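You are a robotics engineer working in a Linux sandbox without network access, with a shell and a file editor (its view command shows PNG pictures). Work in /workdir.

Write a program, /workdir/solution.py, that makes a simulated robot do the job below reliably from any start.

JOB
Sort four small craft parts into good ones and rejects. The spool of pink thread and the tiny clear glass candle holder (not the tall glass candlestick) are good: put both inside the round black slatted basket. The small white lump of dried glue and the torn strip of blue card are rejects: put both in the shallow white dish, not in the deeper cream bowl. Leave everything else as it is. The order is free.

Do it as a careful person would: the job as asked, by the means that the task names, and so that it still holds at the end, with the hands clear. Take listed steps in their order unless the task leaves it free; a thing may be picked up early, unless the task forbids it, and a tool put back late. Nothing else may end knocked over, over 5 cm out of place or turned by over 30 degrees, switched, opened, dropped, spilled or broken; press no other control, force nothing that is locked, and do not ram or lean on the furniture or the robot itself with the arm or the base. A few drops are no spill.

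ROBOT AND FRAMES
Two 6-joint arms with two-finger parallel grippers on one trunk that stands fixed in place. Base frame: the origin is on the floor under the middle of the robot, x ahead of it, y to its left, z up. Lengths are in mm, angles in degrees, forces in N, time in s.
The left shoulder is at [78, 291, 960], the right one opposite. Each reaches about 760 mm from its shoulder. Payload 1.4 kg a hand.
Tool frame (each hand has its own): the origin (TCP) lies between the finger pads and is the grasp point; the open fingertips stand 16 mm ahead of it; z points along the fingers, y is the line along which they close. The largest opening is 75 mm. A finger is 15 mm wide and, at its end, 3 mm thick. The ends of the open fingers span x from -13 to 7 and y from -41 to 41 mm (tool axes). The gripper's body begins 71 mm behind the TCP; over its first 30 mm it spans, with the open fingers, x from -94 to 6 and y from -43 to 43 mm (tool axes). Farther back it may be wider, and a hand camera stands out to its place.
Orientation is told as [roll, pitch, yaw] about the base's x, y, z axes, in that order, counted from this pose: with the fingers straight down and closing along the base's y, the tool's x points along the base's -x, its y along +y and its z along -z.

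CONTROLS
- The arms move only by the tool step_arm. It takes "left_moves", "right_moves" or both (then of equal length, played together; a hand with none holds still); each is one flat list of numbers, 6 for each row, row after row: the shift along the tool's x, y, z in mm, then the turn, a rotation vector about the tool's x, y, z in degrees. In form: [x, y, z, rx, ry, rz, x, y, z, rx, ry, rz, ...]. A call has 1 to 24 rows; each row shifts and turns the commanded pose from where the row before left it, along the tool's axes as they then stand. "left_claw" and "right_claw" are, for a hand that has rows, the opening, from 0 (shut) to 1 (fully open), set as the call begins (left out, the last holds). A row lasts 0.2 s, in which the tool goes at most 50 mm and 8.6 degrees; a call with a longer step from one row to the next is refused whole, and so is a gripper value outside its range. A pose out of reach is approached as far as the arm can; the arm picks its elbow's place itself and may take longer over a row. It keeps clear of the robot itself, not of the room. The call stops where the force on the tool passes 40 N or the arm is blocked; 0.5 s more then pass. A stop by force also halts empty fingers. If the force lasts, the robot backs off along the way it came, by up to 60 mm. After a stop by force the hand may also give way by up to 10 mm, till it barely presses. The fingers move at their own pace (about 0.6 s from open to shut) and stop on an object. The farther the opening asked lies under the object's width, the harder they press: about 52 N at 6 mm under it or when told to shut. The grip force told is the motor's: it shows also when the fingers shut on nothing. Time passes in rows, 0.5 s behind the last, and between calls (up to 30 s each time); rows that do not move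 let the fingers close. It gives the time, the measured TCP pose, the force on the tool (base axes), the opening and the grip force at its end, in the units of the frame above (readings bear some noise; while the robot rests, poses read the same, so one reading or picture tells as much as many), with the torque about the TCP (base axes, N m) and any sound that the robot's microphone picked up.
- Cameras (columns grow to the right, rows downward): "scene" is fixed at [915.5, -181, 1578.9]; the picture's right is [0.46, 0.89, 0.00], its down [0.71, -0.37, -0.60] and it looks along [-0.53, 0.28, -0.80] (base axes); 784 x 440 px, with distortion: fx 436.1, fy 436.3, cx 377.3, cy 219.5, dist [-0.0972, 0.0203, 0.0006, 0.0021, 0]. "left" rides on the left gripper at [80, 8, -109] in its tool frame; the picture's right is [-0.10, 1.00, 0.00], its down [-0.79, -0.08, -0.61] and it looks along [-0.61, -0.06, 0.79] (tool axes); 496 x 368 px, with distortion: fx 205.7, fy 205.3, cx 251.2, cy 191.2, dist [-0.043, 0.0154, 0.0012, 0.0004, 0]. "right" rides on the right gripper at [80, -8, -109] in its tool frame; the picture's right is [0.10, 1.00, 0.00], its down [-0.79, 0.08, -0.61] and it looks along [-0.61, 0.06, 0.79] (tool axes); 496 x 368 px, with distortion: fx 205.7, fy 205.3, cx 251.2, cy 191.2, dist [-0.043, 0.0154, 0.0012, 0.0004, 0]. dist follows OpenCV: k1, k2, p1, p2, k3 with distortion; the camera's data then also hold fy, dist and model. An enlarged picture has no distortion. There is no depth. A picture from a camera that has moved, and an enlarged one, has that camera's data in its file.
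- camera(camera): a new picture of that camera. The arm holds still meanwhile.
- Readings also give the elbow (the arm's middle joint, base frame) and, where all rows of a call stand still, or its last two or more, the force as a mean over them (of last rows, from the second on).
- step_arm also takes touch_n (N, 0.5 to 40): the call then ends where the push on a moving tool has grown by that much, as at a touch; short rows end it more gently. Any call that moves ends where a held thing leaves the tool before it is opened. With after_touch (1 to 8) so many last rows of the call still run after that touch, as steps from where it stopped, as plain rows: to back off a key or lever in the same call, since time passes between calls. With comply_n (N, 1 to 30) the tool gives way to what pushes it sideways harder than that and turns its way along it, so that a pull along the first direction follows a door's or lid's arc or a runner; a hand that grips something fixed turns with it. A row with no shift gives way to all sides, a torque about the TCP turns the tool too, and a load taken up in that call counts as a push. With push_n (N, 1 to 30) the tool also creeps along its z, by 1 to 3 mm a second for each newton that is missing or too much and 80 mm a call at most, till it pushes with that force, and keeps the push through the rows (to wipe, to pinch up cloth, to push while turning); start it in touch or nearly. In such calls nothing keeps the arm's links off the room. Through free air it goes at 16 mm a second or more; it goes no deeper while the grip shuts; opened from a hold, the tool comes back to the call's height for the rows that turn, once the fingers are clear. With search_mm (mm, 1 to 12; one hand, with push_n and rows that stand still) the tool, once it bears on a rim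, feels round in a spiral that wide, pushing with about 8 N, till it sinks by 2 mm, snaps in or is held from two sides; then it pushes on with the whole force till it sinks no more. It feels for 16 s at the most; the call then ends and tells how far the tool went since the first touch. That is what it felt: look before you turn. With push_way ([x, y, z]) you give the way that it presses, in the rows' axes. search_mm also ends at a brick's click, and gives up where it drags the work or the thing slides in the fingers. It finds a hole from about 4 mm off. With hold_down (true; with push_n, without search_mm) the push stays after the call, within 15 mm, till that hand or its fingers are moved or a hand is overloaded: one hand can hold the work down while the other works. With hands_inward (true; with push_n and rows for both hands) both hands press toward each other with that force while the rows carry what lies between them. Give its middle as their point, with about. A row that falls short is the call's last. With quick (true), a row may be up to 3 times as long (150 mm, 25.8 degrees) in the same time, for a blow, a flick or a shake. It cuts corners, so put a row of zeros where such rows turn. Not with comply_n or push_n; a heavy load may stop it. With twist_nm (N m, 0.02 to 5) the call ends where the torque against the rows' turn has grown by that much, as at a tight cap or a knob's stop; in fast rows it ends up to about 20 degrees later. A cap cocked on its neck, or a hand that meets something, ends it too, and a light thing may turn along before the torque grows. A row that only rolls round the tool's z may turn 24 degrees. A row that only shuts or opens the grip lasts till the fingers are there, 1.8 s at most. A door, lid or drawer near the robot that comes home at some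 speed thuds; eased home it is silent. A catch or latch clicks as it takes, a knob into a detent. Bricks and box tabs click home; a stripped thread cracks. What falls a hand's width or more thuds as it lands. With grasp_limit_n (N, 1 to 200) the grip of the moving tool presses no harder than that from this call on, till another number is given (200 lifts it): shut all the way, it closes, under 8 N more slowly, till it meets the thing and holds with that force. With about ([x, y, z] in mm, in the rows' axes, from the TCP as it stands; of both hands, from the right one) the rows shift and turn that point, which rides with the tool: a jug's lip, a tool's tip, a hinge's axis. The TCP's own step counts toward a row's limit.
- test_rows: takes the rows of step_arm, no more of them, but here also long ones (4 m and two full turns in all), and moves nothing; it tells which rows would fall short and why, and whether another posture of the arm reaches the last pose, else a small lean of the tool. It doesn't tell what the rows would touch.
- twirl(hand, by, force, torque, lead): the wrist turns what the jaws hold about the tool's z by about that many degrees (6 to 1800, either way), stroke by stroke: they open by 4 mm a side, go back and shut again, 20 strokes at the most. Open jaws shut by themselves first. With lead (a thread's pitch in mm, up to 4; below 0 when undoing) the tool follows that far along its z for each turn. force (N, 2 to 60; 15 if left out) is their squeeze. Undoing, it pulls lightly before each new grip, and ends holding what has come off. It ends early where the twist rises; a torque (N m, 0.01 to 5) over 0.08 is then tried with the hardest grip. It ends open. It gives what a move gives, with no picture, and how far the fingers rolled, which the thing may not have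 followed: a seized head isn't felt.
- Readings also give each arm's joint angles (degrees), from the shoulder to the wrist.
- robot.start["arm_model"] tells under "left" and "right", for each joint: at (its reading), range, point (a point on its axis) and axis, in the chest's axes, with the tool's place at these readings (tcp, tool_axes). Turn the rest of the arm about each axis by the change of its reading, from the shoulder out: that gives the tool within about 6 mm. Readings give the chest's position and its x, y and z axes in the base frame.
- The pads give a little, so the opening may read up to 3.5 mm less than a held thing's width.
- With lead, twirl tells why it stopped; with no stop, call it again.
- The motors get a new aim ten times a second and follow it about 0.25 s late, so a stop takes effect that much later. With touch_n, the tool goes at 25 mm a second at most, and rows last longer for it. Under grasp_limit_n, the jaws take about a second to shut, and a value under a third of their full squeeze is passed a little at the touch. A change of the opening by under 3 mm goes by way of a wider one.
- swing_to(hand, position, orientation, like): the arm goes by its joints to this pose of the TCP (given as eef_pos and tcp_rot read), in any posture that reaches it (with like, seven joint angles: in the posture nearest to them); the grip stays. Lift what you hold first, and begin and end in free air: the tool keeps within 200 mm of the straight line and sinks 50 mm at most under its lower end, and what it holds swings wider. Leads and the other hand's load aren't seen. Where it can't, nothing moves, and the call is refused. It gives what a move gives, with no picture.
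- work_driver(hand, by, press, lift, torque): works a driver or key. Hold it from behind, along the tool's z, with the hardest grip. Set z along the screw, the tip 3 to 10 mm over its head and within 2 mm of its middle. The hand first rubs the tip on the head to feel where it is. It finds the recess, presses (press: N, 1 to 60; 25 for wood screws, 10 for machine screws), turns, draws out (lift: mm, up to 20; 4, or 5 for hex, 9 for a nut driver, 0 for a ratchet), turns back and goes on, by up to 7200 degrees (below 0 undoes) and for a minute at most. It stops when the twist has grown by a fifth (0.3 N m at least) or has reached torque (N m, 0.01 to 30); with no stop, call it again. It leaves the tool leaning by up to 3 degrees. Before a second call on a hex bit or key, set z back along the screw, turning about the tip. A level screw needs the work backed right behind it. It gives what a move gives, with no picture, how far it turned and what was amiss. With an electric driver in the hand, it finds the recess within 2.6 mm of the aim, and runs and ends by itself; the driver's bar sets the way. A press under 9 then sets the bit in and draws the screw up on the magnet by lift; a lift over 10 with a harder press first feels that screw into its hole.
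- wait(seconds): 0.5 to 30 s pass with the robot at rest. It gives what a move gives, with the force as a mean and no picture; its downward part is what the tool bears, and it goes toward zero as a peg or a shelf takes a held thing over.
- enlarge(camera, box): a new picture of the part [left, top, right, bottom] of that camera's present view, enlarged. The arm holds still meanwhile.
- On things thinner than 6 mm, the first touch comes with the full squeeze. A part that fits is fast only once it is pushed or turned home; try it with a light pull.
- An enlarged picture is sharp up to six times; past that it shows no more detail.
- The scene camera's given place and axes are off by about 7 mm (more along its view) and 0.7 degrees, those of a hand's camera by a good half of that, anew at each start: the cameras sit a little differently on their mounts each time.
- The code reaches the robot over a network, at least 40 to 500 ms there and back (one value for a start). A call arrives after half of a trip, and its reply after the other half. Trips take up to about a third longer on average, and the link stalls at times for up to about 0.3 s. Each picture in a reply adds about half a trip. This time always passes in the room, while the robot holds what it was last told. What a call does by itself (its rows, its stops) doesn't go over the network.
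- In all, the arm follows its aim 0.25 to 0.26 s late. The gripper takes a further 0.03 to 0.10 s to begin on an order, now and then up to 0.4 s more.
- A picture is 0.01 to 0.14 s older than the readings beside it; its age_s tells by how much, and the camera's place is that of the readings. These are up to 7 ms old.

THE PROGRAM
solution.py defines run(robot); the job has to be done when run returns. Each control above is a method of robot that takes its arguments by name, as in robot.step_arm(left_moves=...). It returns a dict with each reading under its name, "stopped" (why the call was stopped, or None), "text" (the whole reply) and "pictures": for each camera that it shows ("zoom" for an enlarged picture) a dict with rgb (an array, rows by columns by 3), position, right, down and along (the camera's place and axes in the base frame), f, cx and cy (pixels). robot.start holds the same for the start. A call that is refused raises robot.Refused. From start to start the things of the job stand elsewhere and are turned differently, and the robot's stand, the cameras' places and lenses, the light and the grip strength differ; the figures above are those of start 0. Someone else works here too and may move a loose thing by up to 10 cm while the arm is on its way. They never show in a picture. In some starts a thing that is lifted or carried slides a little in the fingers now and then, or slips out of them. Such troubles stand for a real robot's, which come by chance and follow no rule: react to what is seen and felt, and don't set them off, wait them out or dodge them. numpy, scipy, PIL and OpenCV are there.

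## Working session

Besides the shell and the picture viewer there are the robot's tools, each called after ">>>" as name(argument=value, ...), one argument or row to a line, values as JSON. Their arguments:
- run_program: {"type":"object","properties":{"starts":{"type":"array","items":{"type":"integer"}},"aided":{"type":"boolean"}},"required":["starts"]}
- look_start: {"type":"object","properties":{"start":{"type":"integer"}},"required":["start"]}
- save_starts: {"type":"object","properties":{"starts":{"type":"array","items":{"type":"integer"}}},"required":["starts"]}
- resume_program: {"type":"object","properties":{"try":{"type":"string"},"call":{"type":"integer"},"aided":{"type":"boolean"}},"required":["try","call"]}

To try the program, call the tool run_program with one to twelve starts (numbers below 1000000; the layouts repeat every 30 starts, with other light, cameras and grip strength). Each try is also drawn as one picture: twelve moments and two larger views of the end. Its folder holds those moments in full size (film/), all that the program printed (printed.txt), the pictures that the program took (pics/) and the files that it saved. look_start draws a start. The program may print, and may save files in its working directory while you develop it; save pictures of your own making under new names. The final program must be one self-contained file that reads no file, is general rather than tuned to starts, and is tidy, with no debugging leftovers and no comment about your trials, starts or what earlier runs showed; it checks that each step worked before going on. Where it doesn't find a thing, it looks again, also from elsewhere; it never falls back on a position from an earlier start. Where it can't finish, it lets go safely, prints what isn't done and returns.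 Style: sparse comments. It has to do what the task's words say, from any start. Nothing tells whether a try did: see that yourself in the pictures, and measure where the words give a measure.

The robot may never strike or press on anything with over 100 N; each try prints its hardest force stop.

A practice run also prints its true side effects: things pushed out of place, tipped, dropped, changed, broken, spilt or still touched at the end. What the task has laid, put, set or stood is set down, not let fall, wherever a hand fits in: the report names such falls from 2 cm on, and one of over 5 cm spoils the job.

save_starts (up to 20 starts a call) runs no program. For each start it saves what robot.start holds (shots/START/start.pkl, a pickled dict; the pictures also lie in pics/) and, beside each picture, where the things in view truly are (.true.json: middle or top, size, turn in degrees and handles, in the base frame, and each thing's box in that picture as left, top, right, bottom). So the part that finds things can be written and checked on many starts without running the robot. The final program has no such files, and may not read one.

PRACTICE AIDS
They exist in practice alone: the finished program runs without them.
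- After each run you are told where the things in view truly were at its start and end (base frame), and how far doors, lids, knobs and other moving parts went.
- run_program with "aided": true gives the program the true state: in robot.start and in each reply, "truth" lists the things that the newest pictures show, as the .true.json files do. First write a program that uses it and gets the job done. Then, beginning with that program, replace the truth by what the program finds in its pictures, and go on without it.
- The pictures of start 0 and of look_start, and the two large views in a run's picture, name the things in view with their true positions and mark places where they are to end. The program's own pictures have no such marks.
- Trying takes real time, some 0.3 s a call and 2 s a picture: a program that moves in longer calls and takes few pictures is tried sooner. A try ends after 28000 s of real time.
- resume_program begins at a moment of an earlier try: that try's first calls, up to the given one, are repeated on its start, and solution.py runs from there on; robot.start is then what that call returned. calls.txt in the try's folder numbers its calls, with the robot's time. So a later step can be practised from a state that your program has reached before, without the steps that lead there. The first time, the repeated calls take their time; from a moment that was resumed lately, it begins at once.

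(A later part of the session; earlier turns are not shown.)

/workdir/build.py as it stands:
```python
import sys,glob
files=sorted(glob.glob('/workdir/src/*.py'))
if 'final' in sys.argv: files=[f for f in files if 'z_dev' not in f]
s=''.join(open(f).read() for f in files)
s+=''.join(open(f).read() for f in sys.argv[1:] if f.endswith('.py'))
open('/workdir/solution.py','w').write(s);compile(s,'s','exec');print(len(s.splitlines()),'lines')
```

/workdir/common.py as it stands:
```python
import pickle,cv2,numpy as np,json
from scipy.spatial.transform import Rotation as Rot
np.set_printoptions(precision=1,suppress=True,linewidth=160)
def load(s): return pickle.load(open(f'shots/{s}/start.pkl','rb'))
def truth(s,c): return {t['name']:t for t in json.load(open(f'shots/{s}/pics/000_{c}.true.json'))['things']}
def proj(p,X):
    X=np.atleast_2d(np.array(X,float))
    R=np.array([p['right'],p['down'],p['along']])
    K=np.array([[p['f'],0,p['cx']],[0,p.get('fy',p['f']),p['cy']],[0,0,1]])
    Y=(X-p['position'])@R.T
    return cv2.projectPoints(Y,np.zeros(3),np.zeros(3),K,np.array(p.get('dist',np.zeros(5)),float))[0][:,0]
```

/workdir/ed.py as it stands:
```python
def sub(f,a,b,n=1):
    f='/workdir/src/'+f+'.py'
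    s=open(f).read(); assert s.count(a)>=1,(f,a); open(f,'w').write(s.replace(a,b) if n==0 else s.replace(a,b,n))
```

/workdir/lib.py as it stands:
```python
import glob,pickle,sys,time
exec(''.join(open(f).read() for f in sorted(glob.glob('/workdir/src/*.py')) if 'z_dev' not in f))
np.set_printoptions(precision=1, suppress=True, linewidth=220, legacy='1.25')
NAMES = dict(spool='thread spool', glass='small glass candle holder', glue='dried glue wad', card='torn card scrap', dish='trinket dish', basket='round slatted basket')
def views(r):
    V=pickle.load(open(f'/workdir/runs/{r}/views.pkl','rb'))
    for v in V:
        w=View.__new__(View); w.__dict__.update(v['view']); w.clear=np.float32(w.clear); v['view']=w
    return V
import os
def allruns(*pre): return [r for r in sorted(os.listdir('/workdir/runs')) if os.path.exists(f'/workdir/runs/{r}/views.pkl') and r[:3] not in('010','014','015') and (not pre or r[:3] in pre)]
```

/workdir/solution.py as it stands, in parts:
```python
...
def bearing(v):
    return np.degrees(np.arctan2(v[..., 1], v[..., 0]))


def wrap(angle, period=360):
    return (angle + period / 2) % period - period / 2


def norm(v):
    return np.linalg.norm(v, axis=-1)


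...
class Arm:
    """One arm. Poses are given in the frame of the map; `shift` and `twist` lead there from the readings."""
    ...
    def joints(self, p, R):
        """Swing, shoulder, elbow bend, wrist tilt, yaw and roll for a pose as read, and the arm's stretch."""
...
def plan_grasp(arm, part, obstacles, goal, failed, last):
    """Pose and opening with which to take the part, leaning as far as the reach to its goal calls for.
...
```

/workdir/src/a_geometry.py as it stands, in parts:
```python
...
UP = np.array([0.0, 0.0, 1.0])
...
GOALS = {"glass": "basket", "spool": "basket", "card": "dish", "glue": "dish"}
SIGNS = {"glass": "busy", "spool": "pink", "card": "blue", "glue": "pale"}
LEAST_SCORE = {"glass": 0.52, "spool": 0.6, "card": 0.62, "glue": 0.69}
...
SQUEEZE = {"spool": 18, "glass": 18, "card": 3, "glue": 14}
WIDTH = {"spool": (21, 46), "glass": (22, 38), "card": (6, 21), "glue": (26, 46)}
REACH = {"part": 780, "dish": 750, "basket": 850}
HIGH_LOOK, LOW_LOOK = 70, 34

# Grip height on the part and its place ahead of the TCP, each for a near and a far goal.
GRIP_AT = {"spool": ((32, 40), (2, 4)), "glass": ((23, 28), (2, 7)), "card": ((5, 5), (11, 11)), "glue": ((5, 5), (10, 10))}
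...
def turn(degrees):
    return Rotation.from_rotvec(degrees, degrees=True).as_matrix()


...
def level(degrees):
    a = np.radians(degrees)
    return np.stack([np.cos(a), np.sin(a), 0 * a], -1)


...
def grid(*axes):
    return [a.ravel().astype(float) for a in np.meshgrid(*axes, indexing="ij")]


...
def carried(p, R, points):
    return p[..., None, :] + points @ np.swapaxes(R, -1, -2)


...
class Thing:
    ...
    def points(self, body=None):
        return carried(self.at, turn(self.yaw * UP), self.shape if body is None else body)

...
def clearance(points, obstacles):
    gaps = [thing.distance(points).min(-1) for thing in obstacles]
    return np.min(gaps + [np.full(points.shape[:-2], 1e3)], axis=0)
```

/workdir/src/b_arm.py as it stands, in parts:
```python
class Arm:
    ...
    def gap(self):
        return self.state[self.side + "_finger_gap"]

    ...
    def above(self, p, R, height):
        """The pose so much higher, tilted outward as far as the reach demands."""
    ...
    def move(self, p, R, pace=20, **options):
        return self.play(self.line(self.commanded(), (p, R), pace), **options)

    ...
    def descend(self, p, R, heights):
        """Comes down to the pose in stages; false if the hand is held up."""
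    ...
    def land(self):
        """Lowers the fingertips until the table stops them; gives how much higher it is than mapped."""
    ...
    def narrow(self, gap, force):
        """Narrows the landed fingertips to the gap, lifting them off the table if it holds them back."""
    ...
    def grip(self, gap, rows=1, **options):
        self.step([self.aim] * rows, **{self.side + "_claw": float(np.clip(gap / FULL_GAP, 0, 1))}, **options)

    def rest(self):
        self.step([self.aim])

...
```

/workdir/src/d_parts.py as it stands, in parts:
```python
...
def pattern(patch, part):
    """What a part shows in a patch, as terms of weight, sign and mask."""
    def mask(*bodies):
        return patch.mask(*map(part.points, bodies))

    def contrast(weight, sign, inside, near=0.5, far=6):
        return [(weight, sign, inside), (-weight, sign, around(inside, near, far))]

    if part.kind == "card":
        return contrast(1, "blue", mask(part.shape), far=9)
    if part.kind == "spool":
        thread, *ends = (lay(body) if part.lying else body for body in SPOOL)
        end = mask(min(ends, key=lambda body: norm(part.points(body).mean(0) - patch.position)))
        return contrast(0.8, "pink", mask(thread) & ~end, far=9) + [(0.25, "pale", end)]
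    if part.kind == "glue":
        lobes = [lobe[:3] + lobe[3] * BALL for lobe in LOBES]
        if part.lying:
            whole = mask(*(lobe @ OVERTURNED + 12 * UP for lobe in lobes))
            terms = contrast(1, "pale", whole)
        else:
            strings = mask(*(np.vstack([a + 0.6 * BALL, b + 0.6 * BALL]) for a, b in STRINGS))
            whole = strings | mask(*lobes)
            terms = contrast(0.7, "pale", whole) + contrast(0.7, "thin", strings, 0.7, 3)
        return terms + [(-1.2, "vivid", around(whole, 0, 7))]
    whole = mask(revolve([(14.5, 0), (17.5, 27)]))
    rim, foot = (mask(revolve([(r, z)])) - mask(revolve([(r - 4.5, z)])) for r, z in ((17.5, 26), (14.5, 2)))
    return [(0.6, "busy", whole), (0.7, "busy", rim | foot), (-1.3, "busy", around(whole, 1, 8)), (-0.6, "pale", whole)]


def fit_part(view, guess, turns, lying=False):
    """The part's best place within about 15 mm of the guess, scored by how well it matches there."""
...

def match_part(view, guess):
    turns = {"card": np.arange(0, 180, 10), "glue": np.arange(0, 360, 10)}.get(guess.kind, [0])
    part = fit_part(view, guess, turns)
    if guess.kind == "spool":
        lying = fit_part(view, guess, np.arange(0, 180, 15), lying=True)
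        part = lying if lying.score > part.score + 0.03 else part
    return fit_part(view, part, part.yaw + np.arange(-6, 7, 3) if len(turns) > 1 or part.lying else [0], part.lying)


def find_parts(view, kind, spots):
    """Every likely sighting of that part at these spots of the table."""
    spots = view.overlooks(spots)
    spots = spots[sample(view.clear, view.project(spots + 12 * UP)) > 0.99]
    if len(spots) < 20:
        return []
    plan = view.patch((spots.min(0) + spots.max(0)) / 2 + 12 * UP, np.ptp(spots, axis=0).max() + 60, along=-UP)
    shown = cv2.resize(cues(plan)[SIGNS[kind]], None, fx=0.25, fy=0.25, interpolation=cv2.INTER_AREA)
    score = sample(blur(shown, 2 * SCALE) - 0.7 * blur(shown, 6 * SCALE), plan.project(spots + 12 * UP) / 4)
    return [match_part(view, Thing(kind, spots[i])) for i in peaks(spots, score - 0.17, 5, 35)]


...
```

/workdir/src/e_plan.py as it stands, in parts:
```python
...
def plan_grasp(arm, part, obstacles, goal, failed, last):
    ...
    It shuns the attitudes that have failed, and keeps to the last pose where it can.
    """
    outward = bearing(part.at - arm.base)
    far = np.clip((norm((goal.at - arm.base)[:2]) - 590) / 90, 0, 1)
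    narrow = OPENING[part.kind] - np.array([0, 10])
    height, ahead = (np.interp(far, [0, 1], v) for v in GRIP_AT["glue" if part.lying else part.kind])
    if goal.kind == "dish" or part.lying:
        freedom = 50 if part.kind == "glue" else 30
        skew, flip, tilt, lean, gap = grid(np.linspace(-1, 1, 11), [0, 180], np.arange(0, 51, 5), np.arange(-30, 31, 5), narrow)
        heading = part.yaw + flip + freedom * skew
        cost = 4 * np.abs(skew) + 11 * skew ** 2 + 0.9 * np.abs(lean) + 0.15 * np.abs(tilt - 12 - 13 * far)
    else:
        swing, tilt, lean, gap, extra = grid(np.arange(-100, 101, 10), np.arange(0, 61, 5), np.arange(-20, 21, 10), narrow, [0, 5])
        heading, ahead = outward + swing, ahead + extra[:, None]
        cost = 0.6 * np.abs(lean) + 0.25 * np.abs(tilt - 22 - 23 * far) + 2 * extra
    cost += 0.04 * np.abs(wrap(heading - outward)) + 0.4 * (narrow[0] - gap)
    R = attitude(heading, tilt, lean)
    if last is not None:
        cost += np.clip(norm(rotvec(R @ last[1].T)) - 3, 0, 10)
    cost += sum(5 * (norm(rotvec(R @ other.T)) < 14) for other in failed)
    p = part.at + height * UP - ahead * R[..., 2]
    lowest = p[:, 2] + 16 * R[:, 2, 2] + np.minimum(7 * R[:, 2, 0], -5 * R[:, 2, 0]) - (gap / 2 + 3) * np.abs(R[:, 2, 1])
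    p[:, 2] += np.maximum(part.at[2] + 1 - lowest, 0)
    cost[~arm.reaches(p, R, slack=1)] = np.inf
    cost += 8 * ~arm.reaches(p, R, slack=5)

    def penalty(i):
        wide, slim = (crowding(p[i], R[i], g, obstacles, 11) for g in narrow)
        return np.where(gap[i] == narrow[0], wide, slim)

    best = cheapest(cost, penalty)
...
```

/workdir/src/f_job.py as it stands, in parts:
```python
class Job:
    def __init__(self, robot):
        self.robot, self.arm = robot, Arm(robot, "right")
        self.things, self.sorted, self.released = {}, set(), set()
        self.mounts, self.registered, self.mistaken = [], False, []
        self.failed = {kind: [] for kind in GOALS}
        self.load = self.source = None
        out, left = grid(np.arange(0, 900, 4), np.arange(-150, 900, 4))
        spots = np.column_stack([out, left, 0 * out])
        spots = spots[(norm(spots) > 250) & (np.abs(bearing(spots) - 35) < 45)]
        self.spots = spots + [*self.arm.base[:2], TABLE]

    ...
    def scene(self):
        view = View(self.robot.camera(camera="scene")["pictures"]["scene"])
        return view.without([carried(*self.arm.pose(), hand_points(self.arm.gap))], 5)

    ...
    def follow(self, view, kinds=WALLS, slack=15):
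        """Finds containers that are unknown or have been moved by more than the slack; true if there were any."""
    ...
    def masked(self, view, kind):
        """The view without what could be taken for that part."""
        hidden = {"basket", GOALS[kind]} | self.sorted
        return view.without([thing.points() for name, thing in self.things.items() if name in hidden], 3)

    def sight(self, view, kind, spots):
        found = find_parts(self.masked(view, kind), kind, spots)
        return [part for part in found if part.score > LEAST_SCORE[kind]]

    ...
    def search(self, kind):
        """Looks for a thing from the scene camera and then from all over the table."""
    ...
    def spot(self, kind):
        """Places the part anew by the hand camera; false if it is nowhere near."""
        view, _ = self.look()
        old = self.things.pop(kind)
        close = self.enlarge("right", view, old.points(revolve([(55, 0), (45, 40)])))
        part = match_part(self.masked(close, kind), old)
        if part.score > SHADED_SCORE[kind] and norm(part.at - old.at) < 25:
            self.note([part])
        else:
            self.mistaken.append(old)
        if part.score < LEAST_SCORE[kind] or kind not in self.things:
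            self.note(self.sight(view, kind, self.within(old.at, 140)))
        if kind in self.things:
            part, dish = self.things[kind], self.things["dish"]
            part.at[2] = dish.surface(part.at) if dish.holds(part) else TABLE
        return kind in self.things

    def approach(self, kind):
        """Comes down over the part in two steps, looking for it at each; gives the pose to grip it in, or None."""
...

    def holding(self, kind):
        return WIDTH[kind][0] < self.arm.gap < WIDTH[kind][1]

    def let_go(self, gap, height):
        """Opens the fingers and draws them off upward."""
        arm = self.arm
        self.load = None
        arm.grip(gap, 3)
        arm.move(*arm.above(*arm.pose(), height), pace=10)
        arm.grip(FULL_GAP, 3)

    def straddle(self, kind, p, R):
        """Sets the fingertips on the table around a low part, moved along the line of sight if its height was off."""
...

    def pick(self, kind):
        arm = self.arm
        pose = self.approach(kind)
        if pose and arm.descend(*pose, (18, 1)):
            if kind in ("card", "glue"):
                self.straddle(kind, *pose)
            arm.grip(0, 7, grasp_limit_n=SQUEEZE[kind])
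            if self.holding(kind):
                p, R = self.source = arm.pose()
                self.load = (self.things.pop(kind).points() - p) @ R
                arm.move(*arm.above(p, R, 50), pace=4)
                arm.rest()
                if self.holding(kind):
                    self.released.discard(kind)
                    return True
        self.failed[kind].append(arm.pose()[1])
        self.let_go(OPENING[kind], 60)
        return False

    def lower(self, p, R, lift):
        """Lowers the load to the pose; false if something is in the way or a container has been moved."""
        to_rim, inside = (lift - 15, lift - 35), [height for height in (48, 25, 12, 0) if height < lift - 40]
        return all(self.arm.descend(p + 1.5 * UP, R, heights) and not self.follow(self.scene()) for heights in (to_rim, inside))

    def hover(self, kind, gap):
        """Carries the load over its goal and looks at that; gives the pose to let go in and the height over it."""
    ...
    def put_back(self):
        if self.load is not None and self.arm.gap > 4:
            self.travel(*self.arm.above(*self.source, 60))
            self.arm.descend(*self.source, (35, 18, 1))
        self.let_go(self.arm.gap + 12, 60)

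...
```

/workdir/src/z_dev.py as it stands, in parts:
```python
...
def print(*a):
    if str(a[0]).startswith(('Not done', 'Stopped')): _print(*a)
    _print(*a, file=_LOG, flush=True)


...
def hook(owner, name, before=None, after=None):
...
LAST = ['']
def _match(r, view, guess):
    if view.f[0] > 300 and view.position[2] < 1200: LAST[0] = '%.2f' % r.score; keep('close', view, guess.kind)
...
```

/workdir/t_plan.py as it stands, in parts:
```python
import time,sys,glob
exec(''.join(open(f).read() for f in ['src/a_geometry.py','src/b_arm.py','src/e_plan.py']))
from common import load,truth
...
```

View /workdir/o.png

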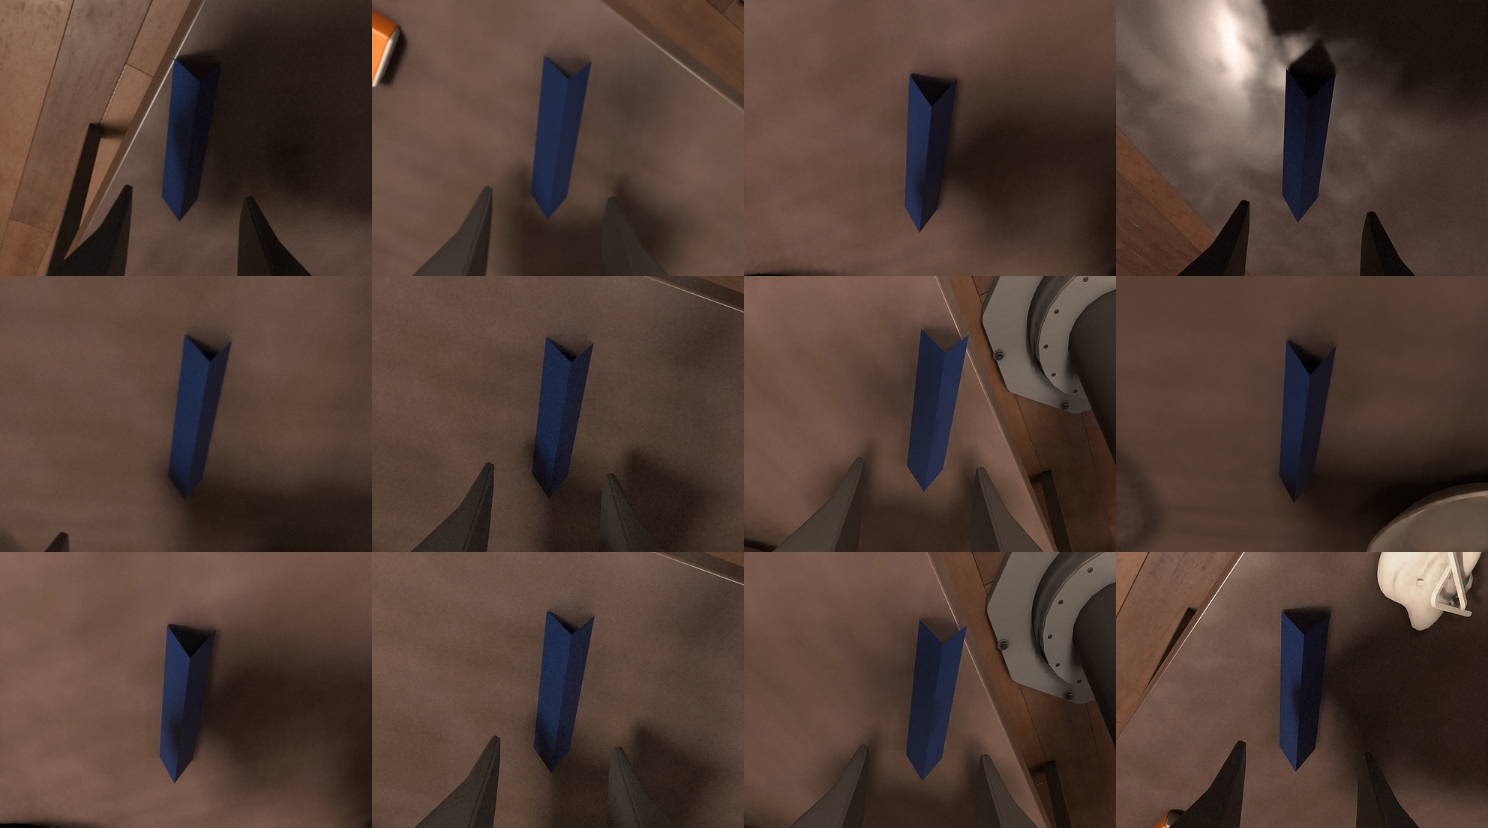

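```bash
cd /workdir && for r in runs/02[234]_start*; do python3 - $r <<'E'
import sys,re
r=sys.argv[1]; T={}
for l in open(r+'/calls.txt'):
    a=l.split()
    if a and a[0].isdigit(): T[int(a[0])]=float(a[1])
k=None;out=''
for l in open(r+'/dev.txt'):
    if l.startswith('PICK'):
        if out: print(r[5:],out)
        k=l.split()[1]; out=''
    if k!='card': continue
    m=re.search(r'(shut|picked|lowered|putback)\s+#(\d+).*gap ([\d.]+) ([\d.]+) obj\(tool\) \[(.*?)\]',l)
    if m:
        n=int(m[2])
        if m[1]=='shut': t0=T[n]
        out+=' | %s %.0fs %s %sN z%s'%(m[1],T[n]-t0,m[3],m[4],m[5].split()[2])
    m=re.search(r'plan tilt (\S+) yaw (\S+) roll (\S+).*skew (\S+)',l)
    if m: out='tilt %s skew %s'%(m[1],m[4])
if out: print(r[5:],out)
E
done
```

```text
022_start11 tilt 19 skew 0 | shut 0s 17.5 1.8N z10.5 | picked 5s 17.3 2.1N z11.6 | lowered 18s 16.6 4.7N z11.3
022_start15 tilt 3 skew 0 | shut 0s 19.3 2.5N z9.9
022_start15 tilt 2 skew 0 | shut 0s 16.5 6.0N z11.1 | picked 5s 16.5 5.6N z11.6 | lowered 15s 16.5 5.8N z11.4
022_start16 tilt 4 skew 0 | shut 0s 16.2 6.5N z10.3 | picked 4s 16.2 6.3N z11. | lowered 16s 13.0 2.0N z14.5
022_start2 tilt 6 skew 0 | shut 0s 16.6 7.8N z9.5 | picked 4s 16.6 8.1N z9.8 | lowered 20s 16.6 5.8N z8.4
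022_start22 tilt 1 skew 0 | shut 0s 15.4 2.7N z10.8 | picked 5s 15.4 3.6N z11.4 | lowered 16s 15.4 2.1N z14.2
022_start29 tilt 9 skew 0 | shut 0s 16.9 5.5N z8.9 | picked 5s 16.9 5.8N z9.4 | lowered 18s 17.4 2.8N z9.5
023_start2 tilt 6 skew 0 | shut 0s 17.1 3.2N z9.1 | picked 5s 17.1 2.9N z10.2 | putback 8s 0.0 46.2N z73.7
023_start2 tilt 9 skew 0 | shut 0s 16.5 6.3N z7.6 | picked 5s 16.3 3.9N z9.6 | putback 11s 0.0 0.1N z65.5
023_start201 tilt 6 skew 0 | shut 0s 15.8 4.8N z9.5
023_start201 tilt 14 skew 0 | shut 0s 17.3 3.1N z8.5 | picked 5s 17.3 3.0N z9.3 | lowered 19s 17.3 3.0N z10.1
023_start204 tilt 29 skew 0 | shut 0s 16.8 6.6N z9. | picked 5s 16.8 6.8N z9.1 | lowered 16s 16.6 6.7N z8.9
023_start207 tilt -1 skew 0 | shut 0s 16.3 5.8N z7.1 | picked 5s 16.5 6.1N z8.1 | lowered 20s 16.3 5.5N z12.1
023_start218 tilt 18 skew 0 | shut 0s 17.3 2.2N z9.8 | picked 5s 17.3 2.4N z11.3 | lowered 15s 17.3 1.7N z10.9
023_start223 tilt 9 skew 0 | shut 0s 16.6 4.3N z7.5 | picked 5s 16.6 4.2N z9.2 | lowered 22s 0.0 43.6N z20.7 | putback 24s 0.0 43.3N z51.5
023_start228 tilt 3 skew 0 | shut 0s 16.0 5.9N z9.1 | picked 4s 16.0 4.6N z10.2 | lowered 19s 9.0 2.6N z16.2
023_start235 tilt 29 skew 0 | shut 0s 15.9 7.1N z12.1 | picked 5s 15.0 1.5N z14. | lowered 11s 0.0 10.6N z51.4 | putback 12s 0.0 11.4N z76.9
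024_start204 tilt 29 skew 0
024_start204 tilt 44 skew 0 | shut 0s 11.5 1.5N z11.5 | picked 5s 7.4 3.4N z14.3 | putback 8s 0.0 1.3N z40.2
024_start204 tilt 44 skew 0 | shut 0s 16.3 7.2N z11.5 | picked 5s 16.2 7.1N z10.9 | lowered 15s 16.2 6.5N z11.3
024_start223 tilt 9 skew 0 | shut 0s 16.6 5.8N z7.6 | picked 5s 15.9 2.5N z9.4 | lowered 19s 9.2 11.2N z17.1 | putback 20s 0.7 0.0N z28.7
024_start228 tilt 3 skew 0 | shut 0s 16.8 5.1N z10.6 | picked 5s 16.8 4.5N z11.6 | lowered 16s 16.8 3.7N z9.2
024_start241 tilt 9 skew 0 | shut 0s 16.9 4.1N z5.8 | picked 5s 16.9 4.5N z7.2 | lowered 16s 16.9 4.5N z7.5
024_start246 tilt 4 skew 0 | shut 0s 17.4 3.3N z7.3 | picked 5s 17.4 2.5N z8. | lowered 21s 16.4 6.7N z7.
024_start250 tilt 46 skew 24 | shut 0s 13.7 5.9N z13.6
024_start250 tilt 50 skew 24 | shut 0s 0.0 24.5N z10.9
024_start250 tilt 43 skew 23 | shut 0s 14.5 4.2N z7.2
024_start250 tilt 44 skew 6 | shut 0s 17.2 4.6N z9.1 | picked 5s 17.2 5.2N z9.1 | putback 8s 0.0 0.1N z63.6
024_start250 tilt 32 skew -6 | shut 0s 15.1 1.9N z11.3
024_start250 tilt 35 skew -18 | shut 0s 17.4 5.2N z11. | picked 5s 17.2 3.2N z12.5 | lowered 17s 17.0 2.5N z8.9
024_start254 tilt 10 skew 0 | shut 0s 16.6 6.6N z9.1 | picked 5s 16.6 6.0N z9.2 | lowered 23s 16.1 3.1N z11.5
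024_start265 tilt 29 skew 0 | shut 0s 10.8 3.9N z18.7 | picked 4s 10.8 4.9N z19.4 | lowered 14s 10.8 3.7N z15.5
```

```bash
cd /workdir && cp solution.py solution_024.bak && printf 'def run(robot):\n    robot.wait(seconds=0.5)\n' > solution.py && sed -n '88,100p' runs/023_start235/calls.txt && tail -1 runs/023_start235/calls.txt
```

```text
88 172.3 s step_arm
89 173.2 s step_arm
90 176.1 s step_arm
91 176.4 s camera
92 177.6 s step_arm
93 178.7 s step_arm
94 180.6 s step_arm
95 182.2 s step_arm
96 184.2 s step_arm
97 186.8 s step_arm
98 191.3 s step_arm
99 196.9 s step_arm
100 198.9 s step_arm
140 266.3 s step_arm
```

>>> resume_program(
  try="023_start235",
  call=140,
  aided=true,
)

```text
start 235: the program ran to its end; ended at 268 s after 1 calls; force stops 0; side effects: none; picture: runs/025_start235/film.png
truly, at the start (base frame, mm): thread spool middle [485.0, -151.0, 771.0], turned 163.0 degrees; round slatted basket middle [728.0, -111.0, 788.0], turned 152.0 degrees; small glass candle holder middle [630.0, 45.0, 764.0], turned 44.0 degrees; dried glue wad middle [441.0, 20.0, 756.0], turned -41.0 degrees; trinket dish middle [546.0, 115.0, 762.0], turned -45.0 degrees; torn card scrap middle [574.0, 3.0, 759.0], turned -136.0 degrees; ring light middle [549.0, 286.0, 955.0], turned -45.0 degrees; ring light key middle [528.0, 274.0, 772.0], slid to -0.0 (shut 0.0, open 2.0)
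truly, at the end (base frame, mm): thread spool middle [703.0, -121.0, 775.0], turned 158.0 degrees; round slatted basket middle [728.0, -111.0, 788.0], turned 152.0 degrees; small glass candle holder middle [741.0, -109.0, 768.0], turned 28.0 degrees; dried glue wad middle [545.0, 96.0, 766.0], turned -75.0 degrees; trinket dish middle [546.0, 115.0, 762.0], turned -45.0 degrees; torn card scrap middle [545.0, 116.0, 769.0], turned -147.0 degrees; glued vase middle [290.0, 613.0, 802.0], turned -45.0 degrees; glue dish middle [176.0, 719.0, 763.0], turned -26.0 degrees; shallow plastic tub middle [309.0, 633.0, 777.0], turned -28.0 degrees; silver glitter jar lid middle [168.0, 834.0, 866.0], turned -45.0 degrees; flat glue brush middle [22.0, 810.0, 756.0], turned -53.0 degrees; silver glitter jar middle [168.0, 834.0, 811.0], turned -45.0 degrees; glue bottle lid middle [95.0, 894.0, 861.0], turned 105.0 degrees; plastic offcut middle [93.0, 851.0, 751.0], turned -38.0 degrees
truly, parts that move: ring light key slides from 0 (shut) to 2 (open) mm: -0 at the start, -0 to -0 on the way, -0 at the end
```

```bash
cd /workdir && python3 - <<'E'
from ed import sub
sub('d_parts','''            terms = contrast(1, "pale", whole)''','''            terms = contrast(0.93, "pale", whole)''')
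sub('d_parts','''def match_part(view, guess):
    turns = {"card": np.arange(0, 180, 10), "glue": np.arange(0, 360, 10)}.get(guess.kind, [0])
    part = fit_part(view, guess, turns)
    if guess.kind == "spool":
        lying = fit_part(view, guess, np.arange(0, 180, 15), lying=True)
        part = lying if lying.score > part.score + 0.03 else part
    return fit_part(view, part, part.yaw + np.arange(-6, 7, 3) if len(turns) > 1 or part.lying else [0], part.lying)


def find_parts(view, kind, spots):''','''def match_part(view, guess, handled=False):
    turns = np.arange(0, 360 if guess.kind == "glue" else 180, 10)
    upright_turns = turns if guess.kind in LOW_PARTS else [0]
    part = fit_part(view, guess, upright_turns)
    if guess.kind == "spool" or guess.kind == "glue" and handled:
        lying = fit_part(view, guess, turns, lying=True)
        part = lying if lying.score > part.score + 0.03 else part
    fine = np.arange(-6, 7, 3) if guess.kind in LOW_PARTS or part.lying else np.zeros(1)
    return fit_part(view, part, part.yaw + fine, part.lying)


def find_parts(view, kind, spots, handled=False):''')
sub('d_parts','''    return [match_part(view, Thing(kind, spots[i])) for i''','''    return [match_part(view, Thing(kind, spots[i]), handled) for i''')
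sub('a_geometry','''SIGNS = {''','''LOW_PARTS = ("card", "glue")
SIGNS = {''')
sub('a_geometry','''HIGH_LOOK, LOW_LOOK = 70, 34
''','''HIGH_LOOK, LOW_LOOK = 70, 34
CARD_FOOT = 15.5
''')
sub('f_job','''        self.things, self.sorted, self.released = {}, set(), set()''','''        self.things, self.handled, self.released, self.sorted = {}, set(), set(), set()''')
sub('f_job','''        self.load = self.source = None''','''        self.held = self.load = self.source = None''')
sub('f_job','''find_parts(self.masked(view, kind), kind, spots)''','''find_parts(self.masked(view, kind), kind, spots, kind in self.handled)''')
sub('f_job','''match_part(self.masked(close, kind), old)''','''match_part(self.masked(close, kind), old, kind in self.handled)''')
sub('f_job','''    def holding(self, kind):
        return WIDTH[kind][0] < self.arm.gap < WIDTH[kind][1]
''','''    def holding(self):
        return self.held is not None and WIDTH[self.held][0] < self.arm.gap < WIDTH[self.held][1]
''')
sub('f_job','''        self.load = None
        arm.grip(gap, 3)''','''        self.held = self.load = None
        arm.grip(gap, 3)''')
sub('f_job','''    def pick(self, kind):
        arm = self.arm
        pose = self.approach(kind)
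        if pose and arm.descend(*pose, (18, 1)):
            if kind in ("card", "glue"):
                self.straddle(kind, *pose)
            arm.grip(0, 7, grasp_limit_n=SQUEEZE[kind])
            if self.holding(kind):
                p, R = self.source = arm.pose()
                self.load = (self.things.pop(kind).points() - p) @ R
                arm.move(*arm.above(p, R, 50), pace=4)
                arm.rest()
                if self.holding(kind):''','''    def close(self, kind):
        """Shuts the fingers. The folded card slides out of a grip on its slopes, so that one is taken again lower."""
        arm = self.arm
        arm.grip(0, 7, grasp_limit_n=SQUEEZE[kind])
        for _ in range(2):
            if kind == "card" and 2 < arm.gap < CARD_FOOT:
                arm.grip(WIDTH[kind][1] + 2, 4)
                arm.land()
                arm.grip(0, 7)
        self.held = kind

    def pick(self, kind):
        arm = self.arm
        pose = self.approach(kind)
        if pose and arm.descend(*pose, (18, 1)):
            self.handled.add(kind)
            if kind in LOW_PARTS:
                self.straddle(kind, *pose)
            self.close(kind)
            if self.holding():
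                p, R = self.source = arm.pose()
                self.load = (self.things.pop(kind).points() - p) @ R
                arm.move(*arm.above(p - R[:, 2] * [30, 30, 0], R, 50), pace=4)
                arm.rest()
                if self.holding():''')
s=open('src/f_job.py').read().replace('self.holding(kind)','self.holding()').replace('if self.load is not None and self.arm.gap > 4:','if self.load is not None and self.holding():')
open('src/f_job.py','w').write(s)
sub('e_plan','''        skew, flip, tilt, lean, gap = grid(np.linspace(-1, 1, 11), [0, 180], np.arange(0, 51, 5), np.arange(-30, 31, 5), narrow)
        heading = part.yaw + flip + freedom * skew
        cost = 4 * np.abs(skew) + 11 * skew ** 2 + 0.9 * np.abs(lean) + 0.15 * np.abs(tilt - 12 - 13 * far)
''','''        skew, flip, tilt, lean, gap, short = grid(np.linspace(-1, 1, 11), [0, 180], np.arange(0, 51, 5),
                                                  np.arange(-30, 31, 5), narrow, [0, 14] if part.kind == "card" else [0])
        heading = part.yaw + flip + freedom * skew
        place = part.at - short[:, None] * level(part.yaw + flip)
        cost = 4 * np.abs(skew) + 11 * skew ** 2 + 0.9 * np.abs(lean) + 0.15 * np.abs(tilt - 12 - 13 * far) + 0.3 * short
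''')
sub('e_plan','''        heading, ahead = outward + swing, ahead + extra[:, None]''','''        heading, place, ahead = outward + swing, part.at, ahead + extra[:, None]''')
sub('e_plan','''    p = part.at + height * UP - ahead * R[..., 2]''','''    p = place + height * UP - ahead * R[..., 2]''')
sub('e_plan','''        return np.where(gap[i] == narrow[0], wide, slim)
''','''        aligned = carried(part.at, turn(heading[i, None] * UP), part.shape)  # as the closing fingers turn it
        return np.where(gap[i] == narrow[0], wide, slim) + 2 * np.maximum(6 - clearance(aligned, obstacles), 0)
''')
sub('z_dev','def _match(r, view, guess):','def _match(r, view, guess, *a):')
E
grep -n "def alike" -A2 src/a_geometry.py; cat t_plan.py
```

```text
75:def alike(a, b):
76-    return norm(a[0] - b[0]) < 20 and norm(rotvec(a[1] @ b[1].T)) < 14
77-
import time,sys,glob
exec(''.join(open(f).read() for f in ['src/a_geometry.py','src/b_arm.py','src/e_plan.py']))
from common import load,truth
from dev import SP,GL,WD,CD,DI,BK
class Rb: pass
for s in range(30):
    T={}
    for c in('scene','left','right'): T.update(truth(s,c))
    rb=Rb();rb.start=load(s);arm=Arm(rb,'right')
    th={k:Thing(k,T[n]['centre'],T[n]['yaw']+110*(k=='glue') if k in('card','glue') else 0) for k,n in dict(spool=SP,glass=GL,glue=WD,card=CD,dish=DI,basket=BK).items()}
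    out='%2d d%d '%(s,norm((th['basket'].at-arm.base)[:2]));t=time.time()
    for k,aside in [(k,0) for k in sys.argv[1:]]:
        part=th.pop(k);goal=th[GOALS[k]]
        g=plan_grasp(arm,part,list(th.values()),goal)
        if g is None: out+=k+' NOGRASP | ';continue
        p,R,gap=g;held=(part.points()-p)@R
        r=plan_release(arm,held,R,{'spool':37,'glass':40,'card':27,'glue':38}[k],goal,list(th.values()))
        if r is None: out+=k+' NOPLACE | ';continue
        q=arm.joints(p,R)[0];q2=arm.joints(r[0],r[1])[0]
        c=carried(r[0],r[1],held).mean(0)
        th[k]=Thing(k,c,part.yaw+rotvec(r[1]@R.T)[2],floor=4)
        o=bearing(goal.at-arm.base);out+='%s r%d t%2.0f l%3.0f s%3.0f g%d f%2.0f %s| '%(k[:3],norm((part.at-arm.base)[:2]),q[3],np.degrees(np.arcsin(R[2,1])),wrap(bearing(R[:,1])-90-part.yaw,180)*(k in('card','glue')),gap,c[2]-goal.surface(goal.at)-(held@R[2]).mean()+(held@R[2]).min(),r[2][:4].round().astype(int))
    print(out,'%.1f'%(time.time()-t))
```

```bash
cd /workdir && cat > t2.py <<'E'
from lib import *
from common import load
class Rb: pass
rb=Rb(); rb.start=load(10); arm=Arm(rb,'right')
last=None
for v in views('024_start250'):
    if v['tag']=='close' and v['args']==('card',):
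        T=v['truth']; th={k:Thing(k,np.array(T[n]['centre'])+v['offset'],T[n]['yaw']+110*(k=='glue')) for k,n in NAMES.items()}
        part=th.pop('card')
        if last is not None and norm(last-part.at)<1: continue
        last=part.at; t=time.time()
        p,R,gap=plan_grasp(arm,part,list(th.values()),th['dish'],[],None)
        print(v['call'],part.at,part.yaw,'room %.1f'%clearance(part.points(),[th['basket']]),'tilt',arm.joints(p,R)[0][3:],'skew %d'%wrap(bearing(R[:,1])-90-part.yaw,180),gap,'off',((p+11*R[:,2]-part.at)@level(part.yaw)).round(),'%.1fs'%(time.time()-t))
E
python3 t2.py && python3 build.py && python3 -m pyflakes solution.py 2>/dev/null | head
```

```text
78 [488.6 -65.1 750. ] 156.0 room 34.9 tilt [ 14.6 -20.6 -53.5] skew 0 42.0 off 0.0 0.1s
82 [541.7 -74.1 750. ] 154.0 room 1.4 tilt [ 24.6 -40.  -68.5] skew -12 32.0 off 14.0 0.7s
114 [545.9 -63.1 750. ] 179.0 room -12.0 tilt [ 43.4 -13.3 -13.7] skew 12 42.0 off 14.0 1.4s
143 [552.6 -74.2 750. ] -170.0 room -9.0 tilt [44.5 -7.7 -7.8] skew 6 42.0 off 14.0 1.2s
220 [551.5 -77.5 750. ] -151.0 room -10.2 tilt [34.9  3.1  4.5] skew 0 42.0 off 14.0 1.2s
248 [540.8 -78.8 750. ] -109.0 room -1.5 tilt [14.  43.2 70. ] skew 18 42.0 off 14.0 0.3s
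274 [543.  -79.8 750. ] -112.0 room -3.5 tilt [11.  43.9 74.4] skew 24 42.0 off 14.0 0.4s
1338 lines
```

```bash
cd /workdir && python3 - <<'E'
from common import load
for s in (0,10,24):
    st=load(s); print(st['arm_model']['right']['point'][0], st['arm_model']['left']['point'][0], st['chest position'])
E
sed -n '190,197p' runs/024_start204/calls.txt; cat build.py
```

```text
[60.0, -300.0, -40.9] [60.0, 300.0, -40.9] [0.2, 0.0, 960.0]
[60.0, -300.0, -40.9] [60.0, 300.0, -40.9] [0.1, -0.1, 960.1]
[60.0, -300.0, -40.9] [60.0, 300.0, -40.9] [0.0, 0.0, 960.0]
190 349.3 s step_arm
191 354.3 s step_arm
192 359.8 s step_arm
193 361.8 s step_arm
194 362.0 s camera
195 362.7 s enlarge
196 363.1 s camera
197 363.8 s enlarge
import sys,glob
files=sorted(glob.glob('/workdir/src/*.py'))
if 'final' in sys.argv: files=[f for f in files if 'z_dev' not in f]
s=''.join(open(f).read() for f in files)
s+=''.join(open(f).read() for f in sys.argv[1:] if f.endswith('.py'))
open('/workdir/solution.py','w').write(s);compile(s,'s','exec');print(len(s.splitlines()),'lines')
```

```bash
cd /workdir && cat > r_glue.py <<'E'


_run2 = run
def run(robot):
    robot.start.setdefault('arm_model', {'right': {'point': [[60.0, -300.0, -40.9]]}, 'left': {'point': [[60.0, 300.0, -40.9]]}})
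    def seed(r, job, robot):
        job.handled = set(GOALS); job.sorted = set(DONE); job.released = set(DONE)
    hook(Job, '__init__', None, seed)
    _run2(robot)
DONE = ['glass', 'spool', 'card']
E
python3 build.py r_glue.py
```

```text
1348 lines
```

>>> resume_program(
  try="024_start204",
  call=194,
  aided=true,
)

```text
start 204: the program ran to its end; ended at 496 s after 85 calls; force stops 0; side effects: thread spool was let fall 4 cm into its place; small glass candle holder was let fall 4 cm into its place; picture: runs/026_start204/film.png
truly, at the start (base frame, mm): thread spool middle [682.0, 11.0, 771.0], turned -100.0 degrees; round slatted basket middle [793.0, -120.0, 788.0], turned 146.0 degrees; small glass candle holder middle [453.0, 50.0, 764.0], turned -142.0 degrees; dried glue wad middle [428.0, 150.0, 756.0], turned -149.0 degrees; trinket dish middle [617.0, 115.0, 762.0], turned -45.0 degrees; torn card scrap middle [595.0, -64.0, 759.0], turned 15.0 degrees; ring light middle [620.0, 286.0, 955.0], turned -45.0 degrees; ring light key middle [599.0, 274.0, 772.0], slid to -0.0 (shut 0.0, open 2.0); eraser middle [659.0, -196.0, 756.0], turned -45.0 degrees
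truly, at the end (base frame, mm): thread spool middle [768.0, -147.0, 775.0], turned -125.0 degrees; round slatted basket middle [793.0, -120.0, 788.0], turned 146.0 degrees; small glass candle holder middle [792.0, -111.0, 768.0], turned -174.0 degrees; dried glue wad middle [637.0, 105.0, 768.0], turned 88.0 degrees; trinket dish middle [619.0, 116.0, 762.0], turned -46.0 degrees; torn card scrap middle [618.0, 117.0, 769.0], turned 22.0 degrees; glue dish middle [246.0, 719.0, 763.0], turned -26.0 degrees; glued vase middle [361.0, 613.0, 802.0], turned -45.0 degrees; flat glue brush middle [93.0, 810.0, 756.0], turned -53.0 degrees; silver glitter jar lid middle [239.0, 834.0, 866.0], turned -45.0 degrees; shallow plastic tub middle [379.0, 633.0, 777.0], turned -28.0 degrees; silver glitter jar middle [239.0, 834.0, 811.0], turned -45.0 degrees; glue bottle lid middle [166.0, 894.0, 861.0], turned 105.0 degrees
truly, parts that move: ring light key slides from 0 (shut) to 2 (open) mm: -0 at the start, -0 to -0 on the way, -0 at the end
```

```bash
cd /workdir && cut -c1-200 runs/026_start204/dev.txt; sed -i "s/^DONE = .*/DONE = ['glass', 'spool']/" r_glue.py; sed -n '78,84p' runs/024_start250/calls.txt; python3 build.py r_glue.py
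```

```text
SURVEY ['glass', 'spool', 'card', 'glue']
  sight glue 0.73 at [476.  67.] yaw 337 lying err [-6.9  2.5] eyaw -41
OVER [625.6 -23.6 750. ]
  look #7 ['basket', 'dish'] twist [-1.  -3.  -1.4] shift [1.9 8.9 2.1] mounts 0
PICK glue 378.8 glue 0.73 at [476.  67.] yaw 337 lying err [-7.8  3.1] eyaw -41
  plan tilt 12 yaw -32 roll -66 gap 64 r 554 skew 0
  look #9 ['basket', 'dish'] twist [ 0.5 -4.  -1. ] shift [-3.   5.8  2.7] mounts 1
  spot glue 0.80 at [483.  63.] yaw 340 lying err [-0.9 -0.7] eyaw -38 (close 0.80)
  plan tilt 17 yaw -36 roll -62 gap 64 r 557 skew 0
  look #13 ['basket', 'dish'] twist [ 0.8 -4.5 -0.8] shift [-4.5  5.6  3.3] mounts 1
  spot glue 0.77 at [486.  64.] yaw 173 lying err [ 1.8 -0. ] eyaw -25 (close 0.77)
  plan tilt 19 yaw -35 roll -58 gap 64 r 560 skew -10
  landed  #19 tips -0.9 cmd [ -3.7   1.5 -10.2] F [1.6 4.1 3.6] gap 64.8 0.3 obj(tool) [ 2.2 -0.4 11. ] z 756.0 tilt 152
  down    #20 tips -0.9 cmd [ -6.1  -1.1 -10.4] F [-2.6 -2.6  4.2] gap 47.8 0.1 obj(tool) [ 3.8 -2.7  9.9] z 756.0 tilt 152
  MOVED dried glue wad [508.0, 60.0, 756.0] [510.0, 64.0, 756.0] call 21
  shut    #21 tips -0.6 cmd [ -6.    0.4 -10.5] F [3.5 4.7 3.2] gap 35.2 10.5 obj(tool) [ 3.6  3.2 10.3] z 756.0 tilt 153
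  picked  #23 tips 36.1 cmd [-2.4  7.  13. ] F [ 2.3  1.4 -1.6] gap 35.2 11.1 obj(tool) [ 1.8  1.6 12.9] z 792.0 tilt 153
  fall 11 [ -6.3 -11.8  -0.2  11.7   9.2]
  look #25 ['dish'] twist [ 0.8 -2.3 -0.5] shift [-10.3   6.7   6.4] mounts 1
  fall 7 [-6.1 -7.3  0.8 10.8  5.8]
    steer #27 miss [-0.1 -2.8 -2. ] z 64 cmd [-1.7  6.2 -0. ] F [-4.8 -2.9  0.6] room 33.5
    steer #28 miss [1.7 0.4 0.6] z 44 cmd [-3.5  5.8 -0.6] F [-6.7 -4.2  0.9] room 21.5
    steer #30 miss [ 4.4  2.  14.2] z 29 cmd [ -7.9   3.7 -14.8] F [-2.3 -2.3  3.1] room 20.3
    steer #31 miss [ 6.   4.7 12.1] z 29 cmd [-13.9  -1.  -26.9] F [-12.8  -9.1   5.6] room 19.3
  ! heldup [0] #31 tips 26.4 cmd [-13.9  -1.  -26.9] F [-12.8  -9.1   5.6] gap 35.2 11.3 obj(tool) [ 0.3 -4.1 12.7] z 784.0 tilt 147
  ! notlowered #31 tips 26.4 cmd [-13.9  -1.  -26.9] F [-12.8  -9.1   5.6] gap 35.2 11.3 obj(tool) [ 0.3 -4.1 12.7] z 784.0 tilt 147
  fall 8 [-5.8 -8.   0.9 11.   6.2]
  look #34 ['dish'] twist [ 0.7 -2.1 -0.6] shift [-10.9   6.2   5.5] mounts 1
  fall 7 [-5.9 -6.3  0.  10.6  5.5]
    steer #36 miss [ 0.7 -4.4  0.9] z 66 cmd [-1.5  9.4 16. ] F [-1.6 -1.  -1.6] room 36.3
    steer #37 miss [ 5.1  4.1 27.4] z 46 cmd [ -6.6   5.3 -11.4] F [-0.5 -0.2  2.7] room 44.5
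    steer #38 miss [-0.9  0.7 -3.9] z 46 cmd [-5.7  4.5 -7.5] F [-10.3  -7.9   2.6] room 20.5
    steer #40 miss [ 2.4  3.1 11.9] z 29 cmd [ -8.1   1.4 -19.5] F [-2.8 -2.4  3. ] room 20.0
  NUDGE trinket dish [1. 0. 0.] yaw 0.0 tilt 0 call 41
    steer #41 miss [ 5.4  6.9 11.3] z 29 cmd [-13.6  -5.5 -30.8] F [4.5 3.  2.6] room 20.1
  ! heldup [0] #41 tips 25.4 cmd [-13.6  -5.5 -30.8] F [4.5 3.  2.6] gap 35.2 11.4 obj(tool) [ 0.2 -1.6 12.6] z 783.0 tilt 153
  ! notlowered #41 tips 25.4 cmd [-13.6  -5.5 -30.8] F [4.5 3.  2.6] gap 35.2 11.4 obj(tool) [ 0.2 -1.6 12.6] z 783.0 tilt 153
  fall 8 [-5.8 -8.   0.9 11.   6.2]
  look #44 ['dish'] twist [ 0.7 -2.1 -0.6] shift [-11.    5.9   6. ] mounts 1
  fall 8 [-5.8 -8.9  2.7 11.1  6.3]
    steer #46 miss [-0.3 -0.6  4.9] z 67 cmd [0.3 5.6 6.8] F [ 6.7  3.9 -0.4] room 41.3
    steer #47 miss [ 3.4  1.6 10.5] z 47 cmd [-3.1  3.9 -3.7] F [-2.1 -0.9  1.7] room 30.0
    steer #48 miss [1.5 1.  2.2] z 47 cmd [-4.6  2.9 -5.9] F [-0.2 -0.7  2.6] room 24.0
    steer #50 miss [ 2.9  2.6 11.1] z 30 cmd [ -7.4   0.2 -17.1] F [-3.6 -2.6  4. ] room 18.3
    steer #51 miss [ 5.4  4.3 10.3] z 30 cmd [-12.8  -4.1 -27.4] F [-4.5 -2.6  4.2] room 17.3
  ! heldup [0] #51 tips 25.1 cmd [-12.8  -4.1 -27.4] F [-4.5 -2.6  4.2] gap 35.2 10.6 obj(tool) [-0.7 -0.9 13.5] z 783.0 tilt 153
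  ! notlowered #51 tips 25.1 cmd [-12.8  -4.1 -27.4] F [-4.5 -2.6  4.2] gap 35.2 10.6 obj(tool) [-0.7 -0.9 13.5] z 783.0 tilt 153
  fall 8 [-5.8 -8.   0.9 11.   6.2]
  look #54 ['dish'] twist [ 0.7 -2.2 -0.7] shift [-11.    4.8   6. ] mounts 1
  fall 9 [ -6.1 -10.    3.9  11.4   7.6]
    steer #56 miss [ 1.1 -0.9  3.4] z 68 cmd [-3.3  6.2  3.9] F [ 8.4  6.5 -2.7] room 40.0
    steer #57 miss [ 2.3  0.5 10.8] z 48 cmd [-5.5  5.7 -6.9] F [ 0.8 -0.5  0.9] room 30.5
    steer #58 miss [ 0.8  0.6 -1. ] z 48 cmd [-6.3  5.1 -5.9] F [4.1 2.7 0.1] room 22.0
    steer #60 miss [1.9 3.6 9.6] z 31 cmd [ -8.2   1.5 -15.5] F [-12.7  -8.5   4.6] room 18.5
  NUDGE trinket dish [0. 1. 0.] yaw 0.0 tilt 0 call 61
    steer #61 miss [5.  4.1 9.3] z 31 cmd [-13.2  -2.6 -24.8] F [5.8 5.1 2.9] room 17.2
  ! heldup [0] #61 tips 25.3 cmd [-13.2  -2.6 -24.8] F [5.8 5.1 2.9] gap 35.2 11.0 obj(tool) [-0.6 -0.5 14.1] z 783.0 tilt 152
  ! notlowered #61 tips 25.3 cmd [-13.2  -2.6 -24.8] F [5.8 5.1 2.9] gap 35.2 11.0 obj(tool) [-0.6 -0.5 14.1] z 783.0 tilt 152
  fall 11 [ -6.3 -11.8  -0.2  11.7   9.2]
  look #64 ['dish'] twist [ 0.6 -2.  -0.7] shift [-10.3   4.1   6.1] mounts 1
  fall 10 [ -4.1 -11.3   2.1  11.9   8.6]
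    steer #66 miss [ 0.6 -3.1  3.7] z 67 cmd [-3.2  9.4 11.6] F [-5.7 -3.6  0.1] room 37.8
    steer #67 miss [ 2.5  2.6 16.3] z 47 cmd [-5.7  6.9 -4.7] F [-10.7  -8.    2.5] room 34.4
    steer #68 miss [ 0.4  1.5 -0.3] z 47 cmd [-6.1  5.4 -4.4] F [-11.8  -8.4   2.2] room 21.7
    steer #70 miss [1.6 2.8 9. ] z 32 cmd [ -7.7   2.7 -13.4] F [3.2 2.  1.3] room 17.5
  NUDGE trinket dish [1. 0. 0.] yaw 0.0 tilt 0 call 71
    steer #71 miss [3.6 3.9 7.9] z 32 cmd [-11.3  -1.2 -21.3] F [0.2 0.8 2.4] room 16.4
  lowered #72 tips 25.2 cmd [-11.3  -1.2 -21.3] F [0.2 0.8 2.4] gap 35.2 11.1 obj(tool) [-0.6 -0.  13.6] z 783.0 tilt 153
  MOVED dried glue wad [626.0, 112.0, 783.0] [636.0, 106.0, 768.0] call 73
  inside glue glue 1.00 at [596. 103.] yaw 0 err [-15.1  -7.4] eyaw -18
  inside glass glass 1.00 at [ 764. -107.] yaw 0 err [-2.9 -0.7]
  inside spool spool 0.88 at [ 744. -144.] yaw 0 err [ 1.9 -2.1]
  inside card card 0.64 at [586. 127.] yaw 23 err [-6.4  5.3] eyaw 1
  inside glue glue 1.00 at [597. 103.] yaw 0 err [-15.   -7.4] eyaw -18
end cpu 17
78 142.2 s enlarge
79 145.2 s step_arm
80 146.9 s step_arm
81 147.1 s camera
82 147.6 s enlarge
83 150.7 s step_arm
84 150.9 s camera
1348 lines
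```

```bash
cd /workdir && python3 - <<'E'
from ed import sub
sub('b_arm','''    def descend(self, p, R, heights):
        """Comes down to the pose in stages; false if the hand is held up."""''','''    def descend(self, p, R, heights, slack=9):
        """Comes down to the pose in stages; false if the hand is held up by more than the slack."""''')
sub('b_arm','if miss[2] > 9:','if miss[2] > slack:')
sub('f_job','''    def lower(self, p, R, lift):''','''    def lower(self, p, R, lift, slack):''')
sub('f_job','''        return all(self.arm.descend(p + 1.5 * UP, R, heights) and not self.follow(self.scene()) for heights in (to_rim, inside))''','''        return all(self.arm.descend(p + 1.5 * UP, R, heights, slack) and not self.follow(self.scene())
                   for heights in (to_rim, inside))''')
sub('f_job','''        for _ in range(6):
            pose = self.hover(kind, gap)''','''        for slack in (9, 13, 16, 19, 19, 19):
            pose = self.hover(kind, gap)''')
sub('f_job','if self.lower(*pose):','if self.lower(*pose, slack):')
sub('z_dev',"lambda r, a, p, R, h: r or","lambda r, a, p, R, h, *x: r or")
E
python3 build.py r_glue.py
```

```text
1349 lines
```

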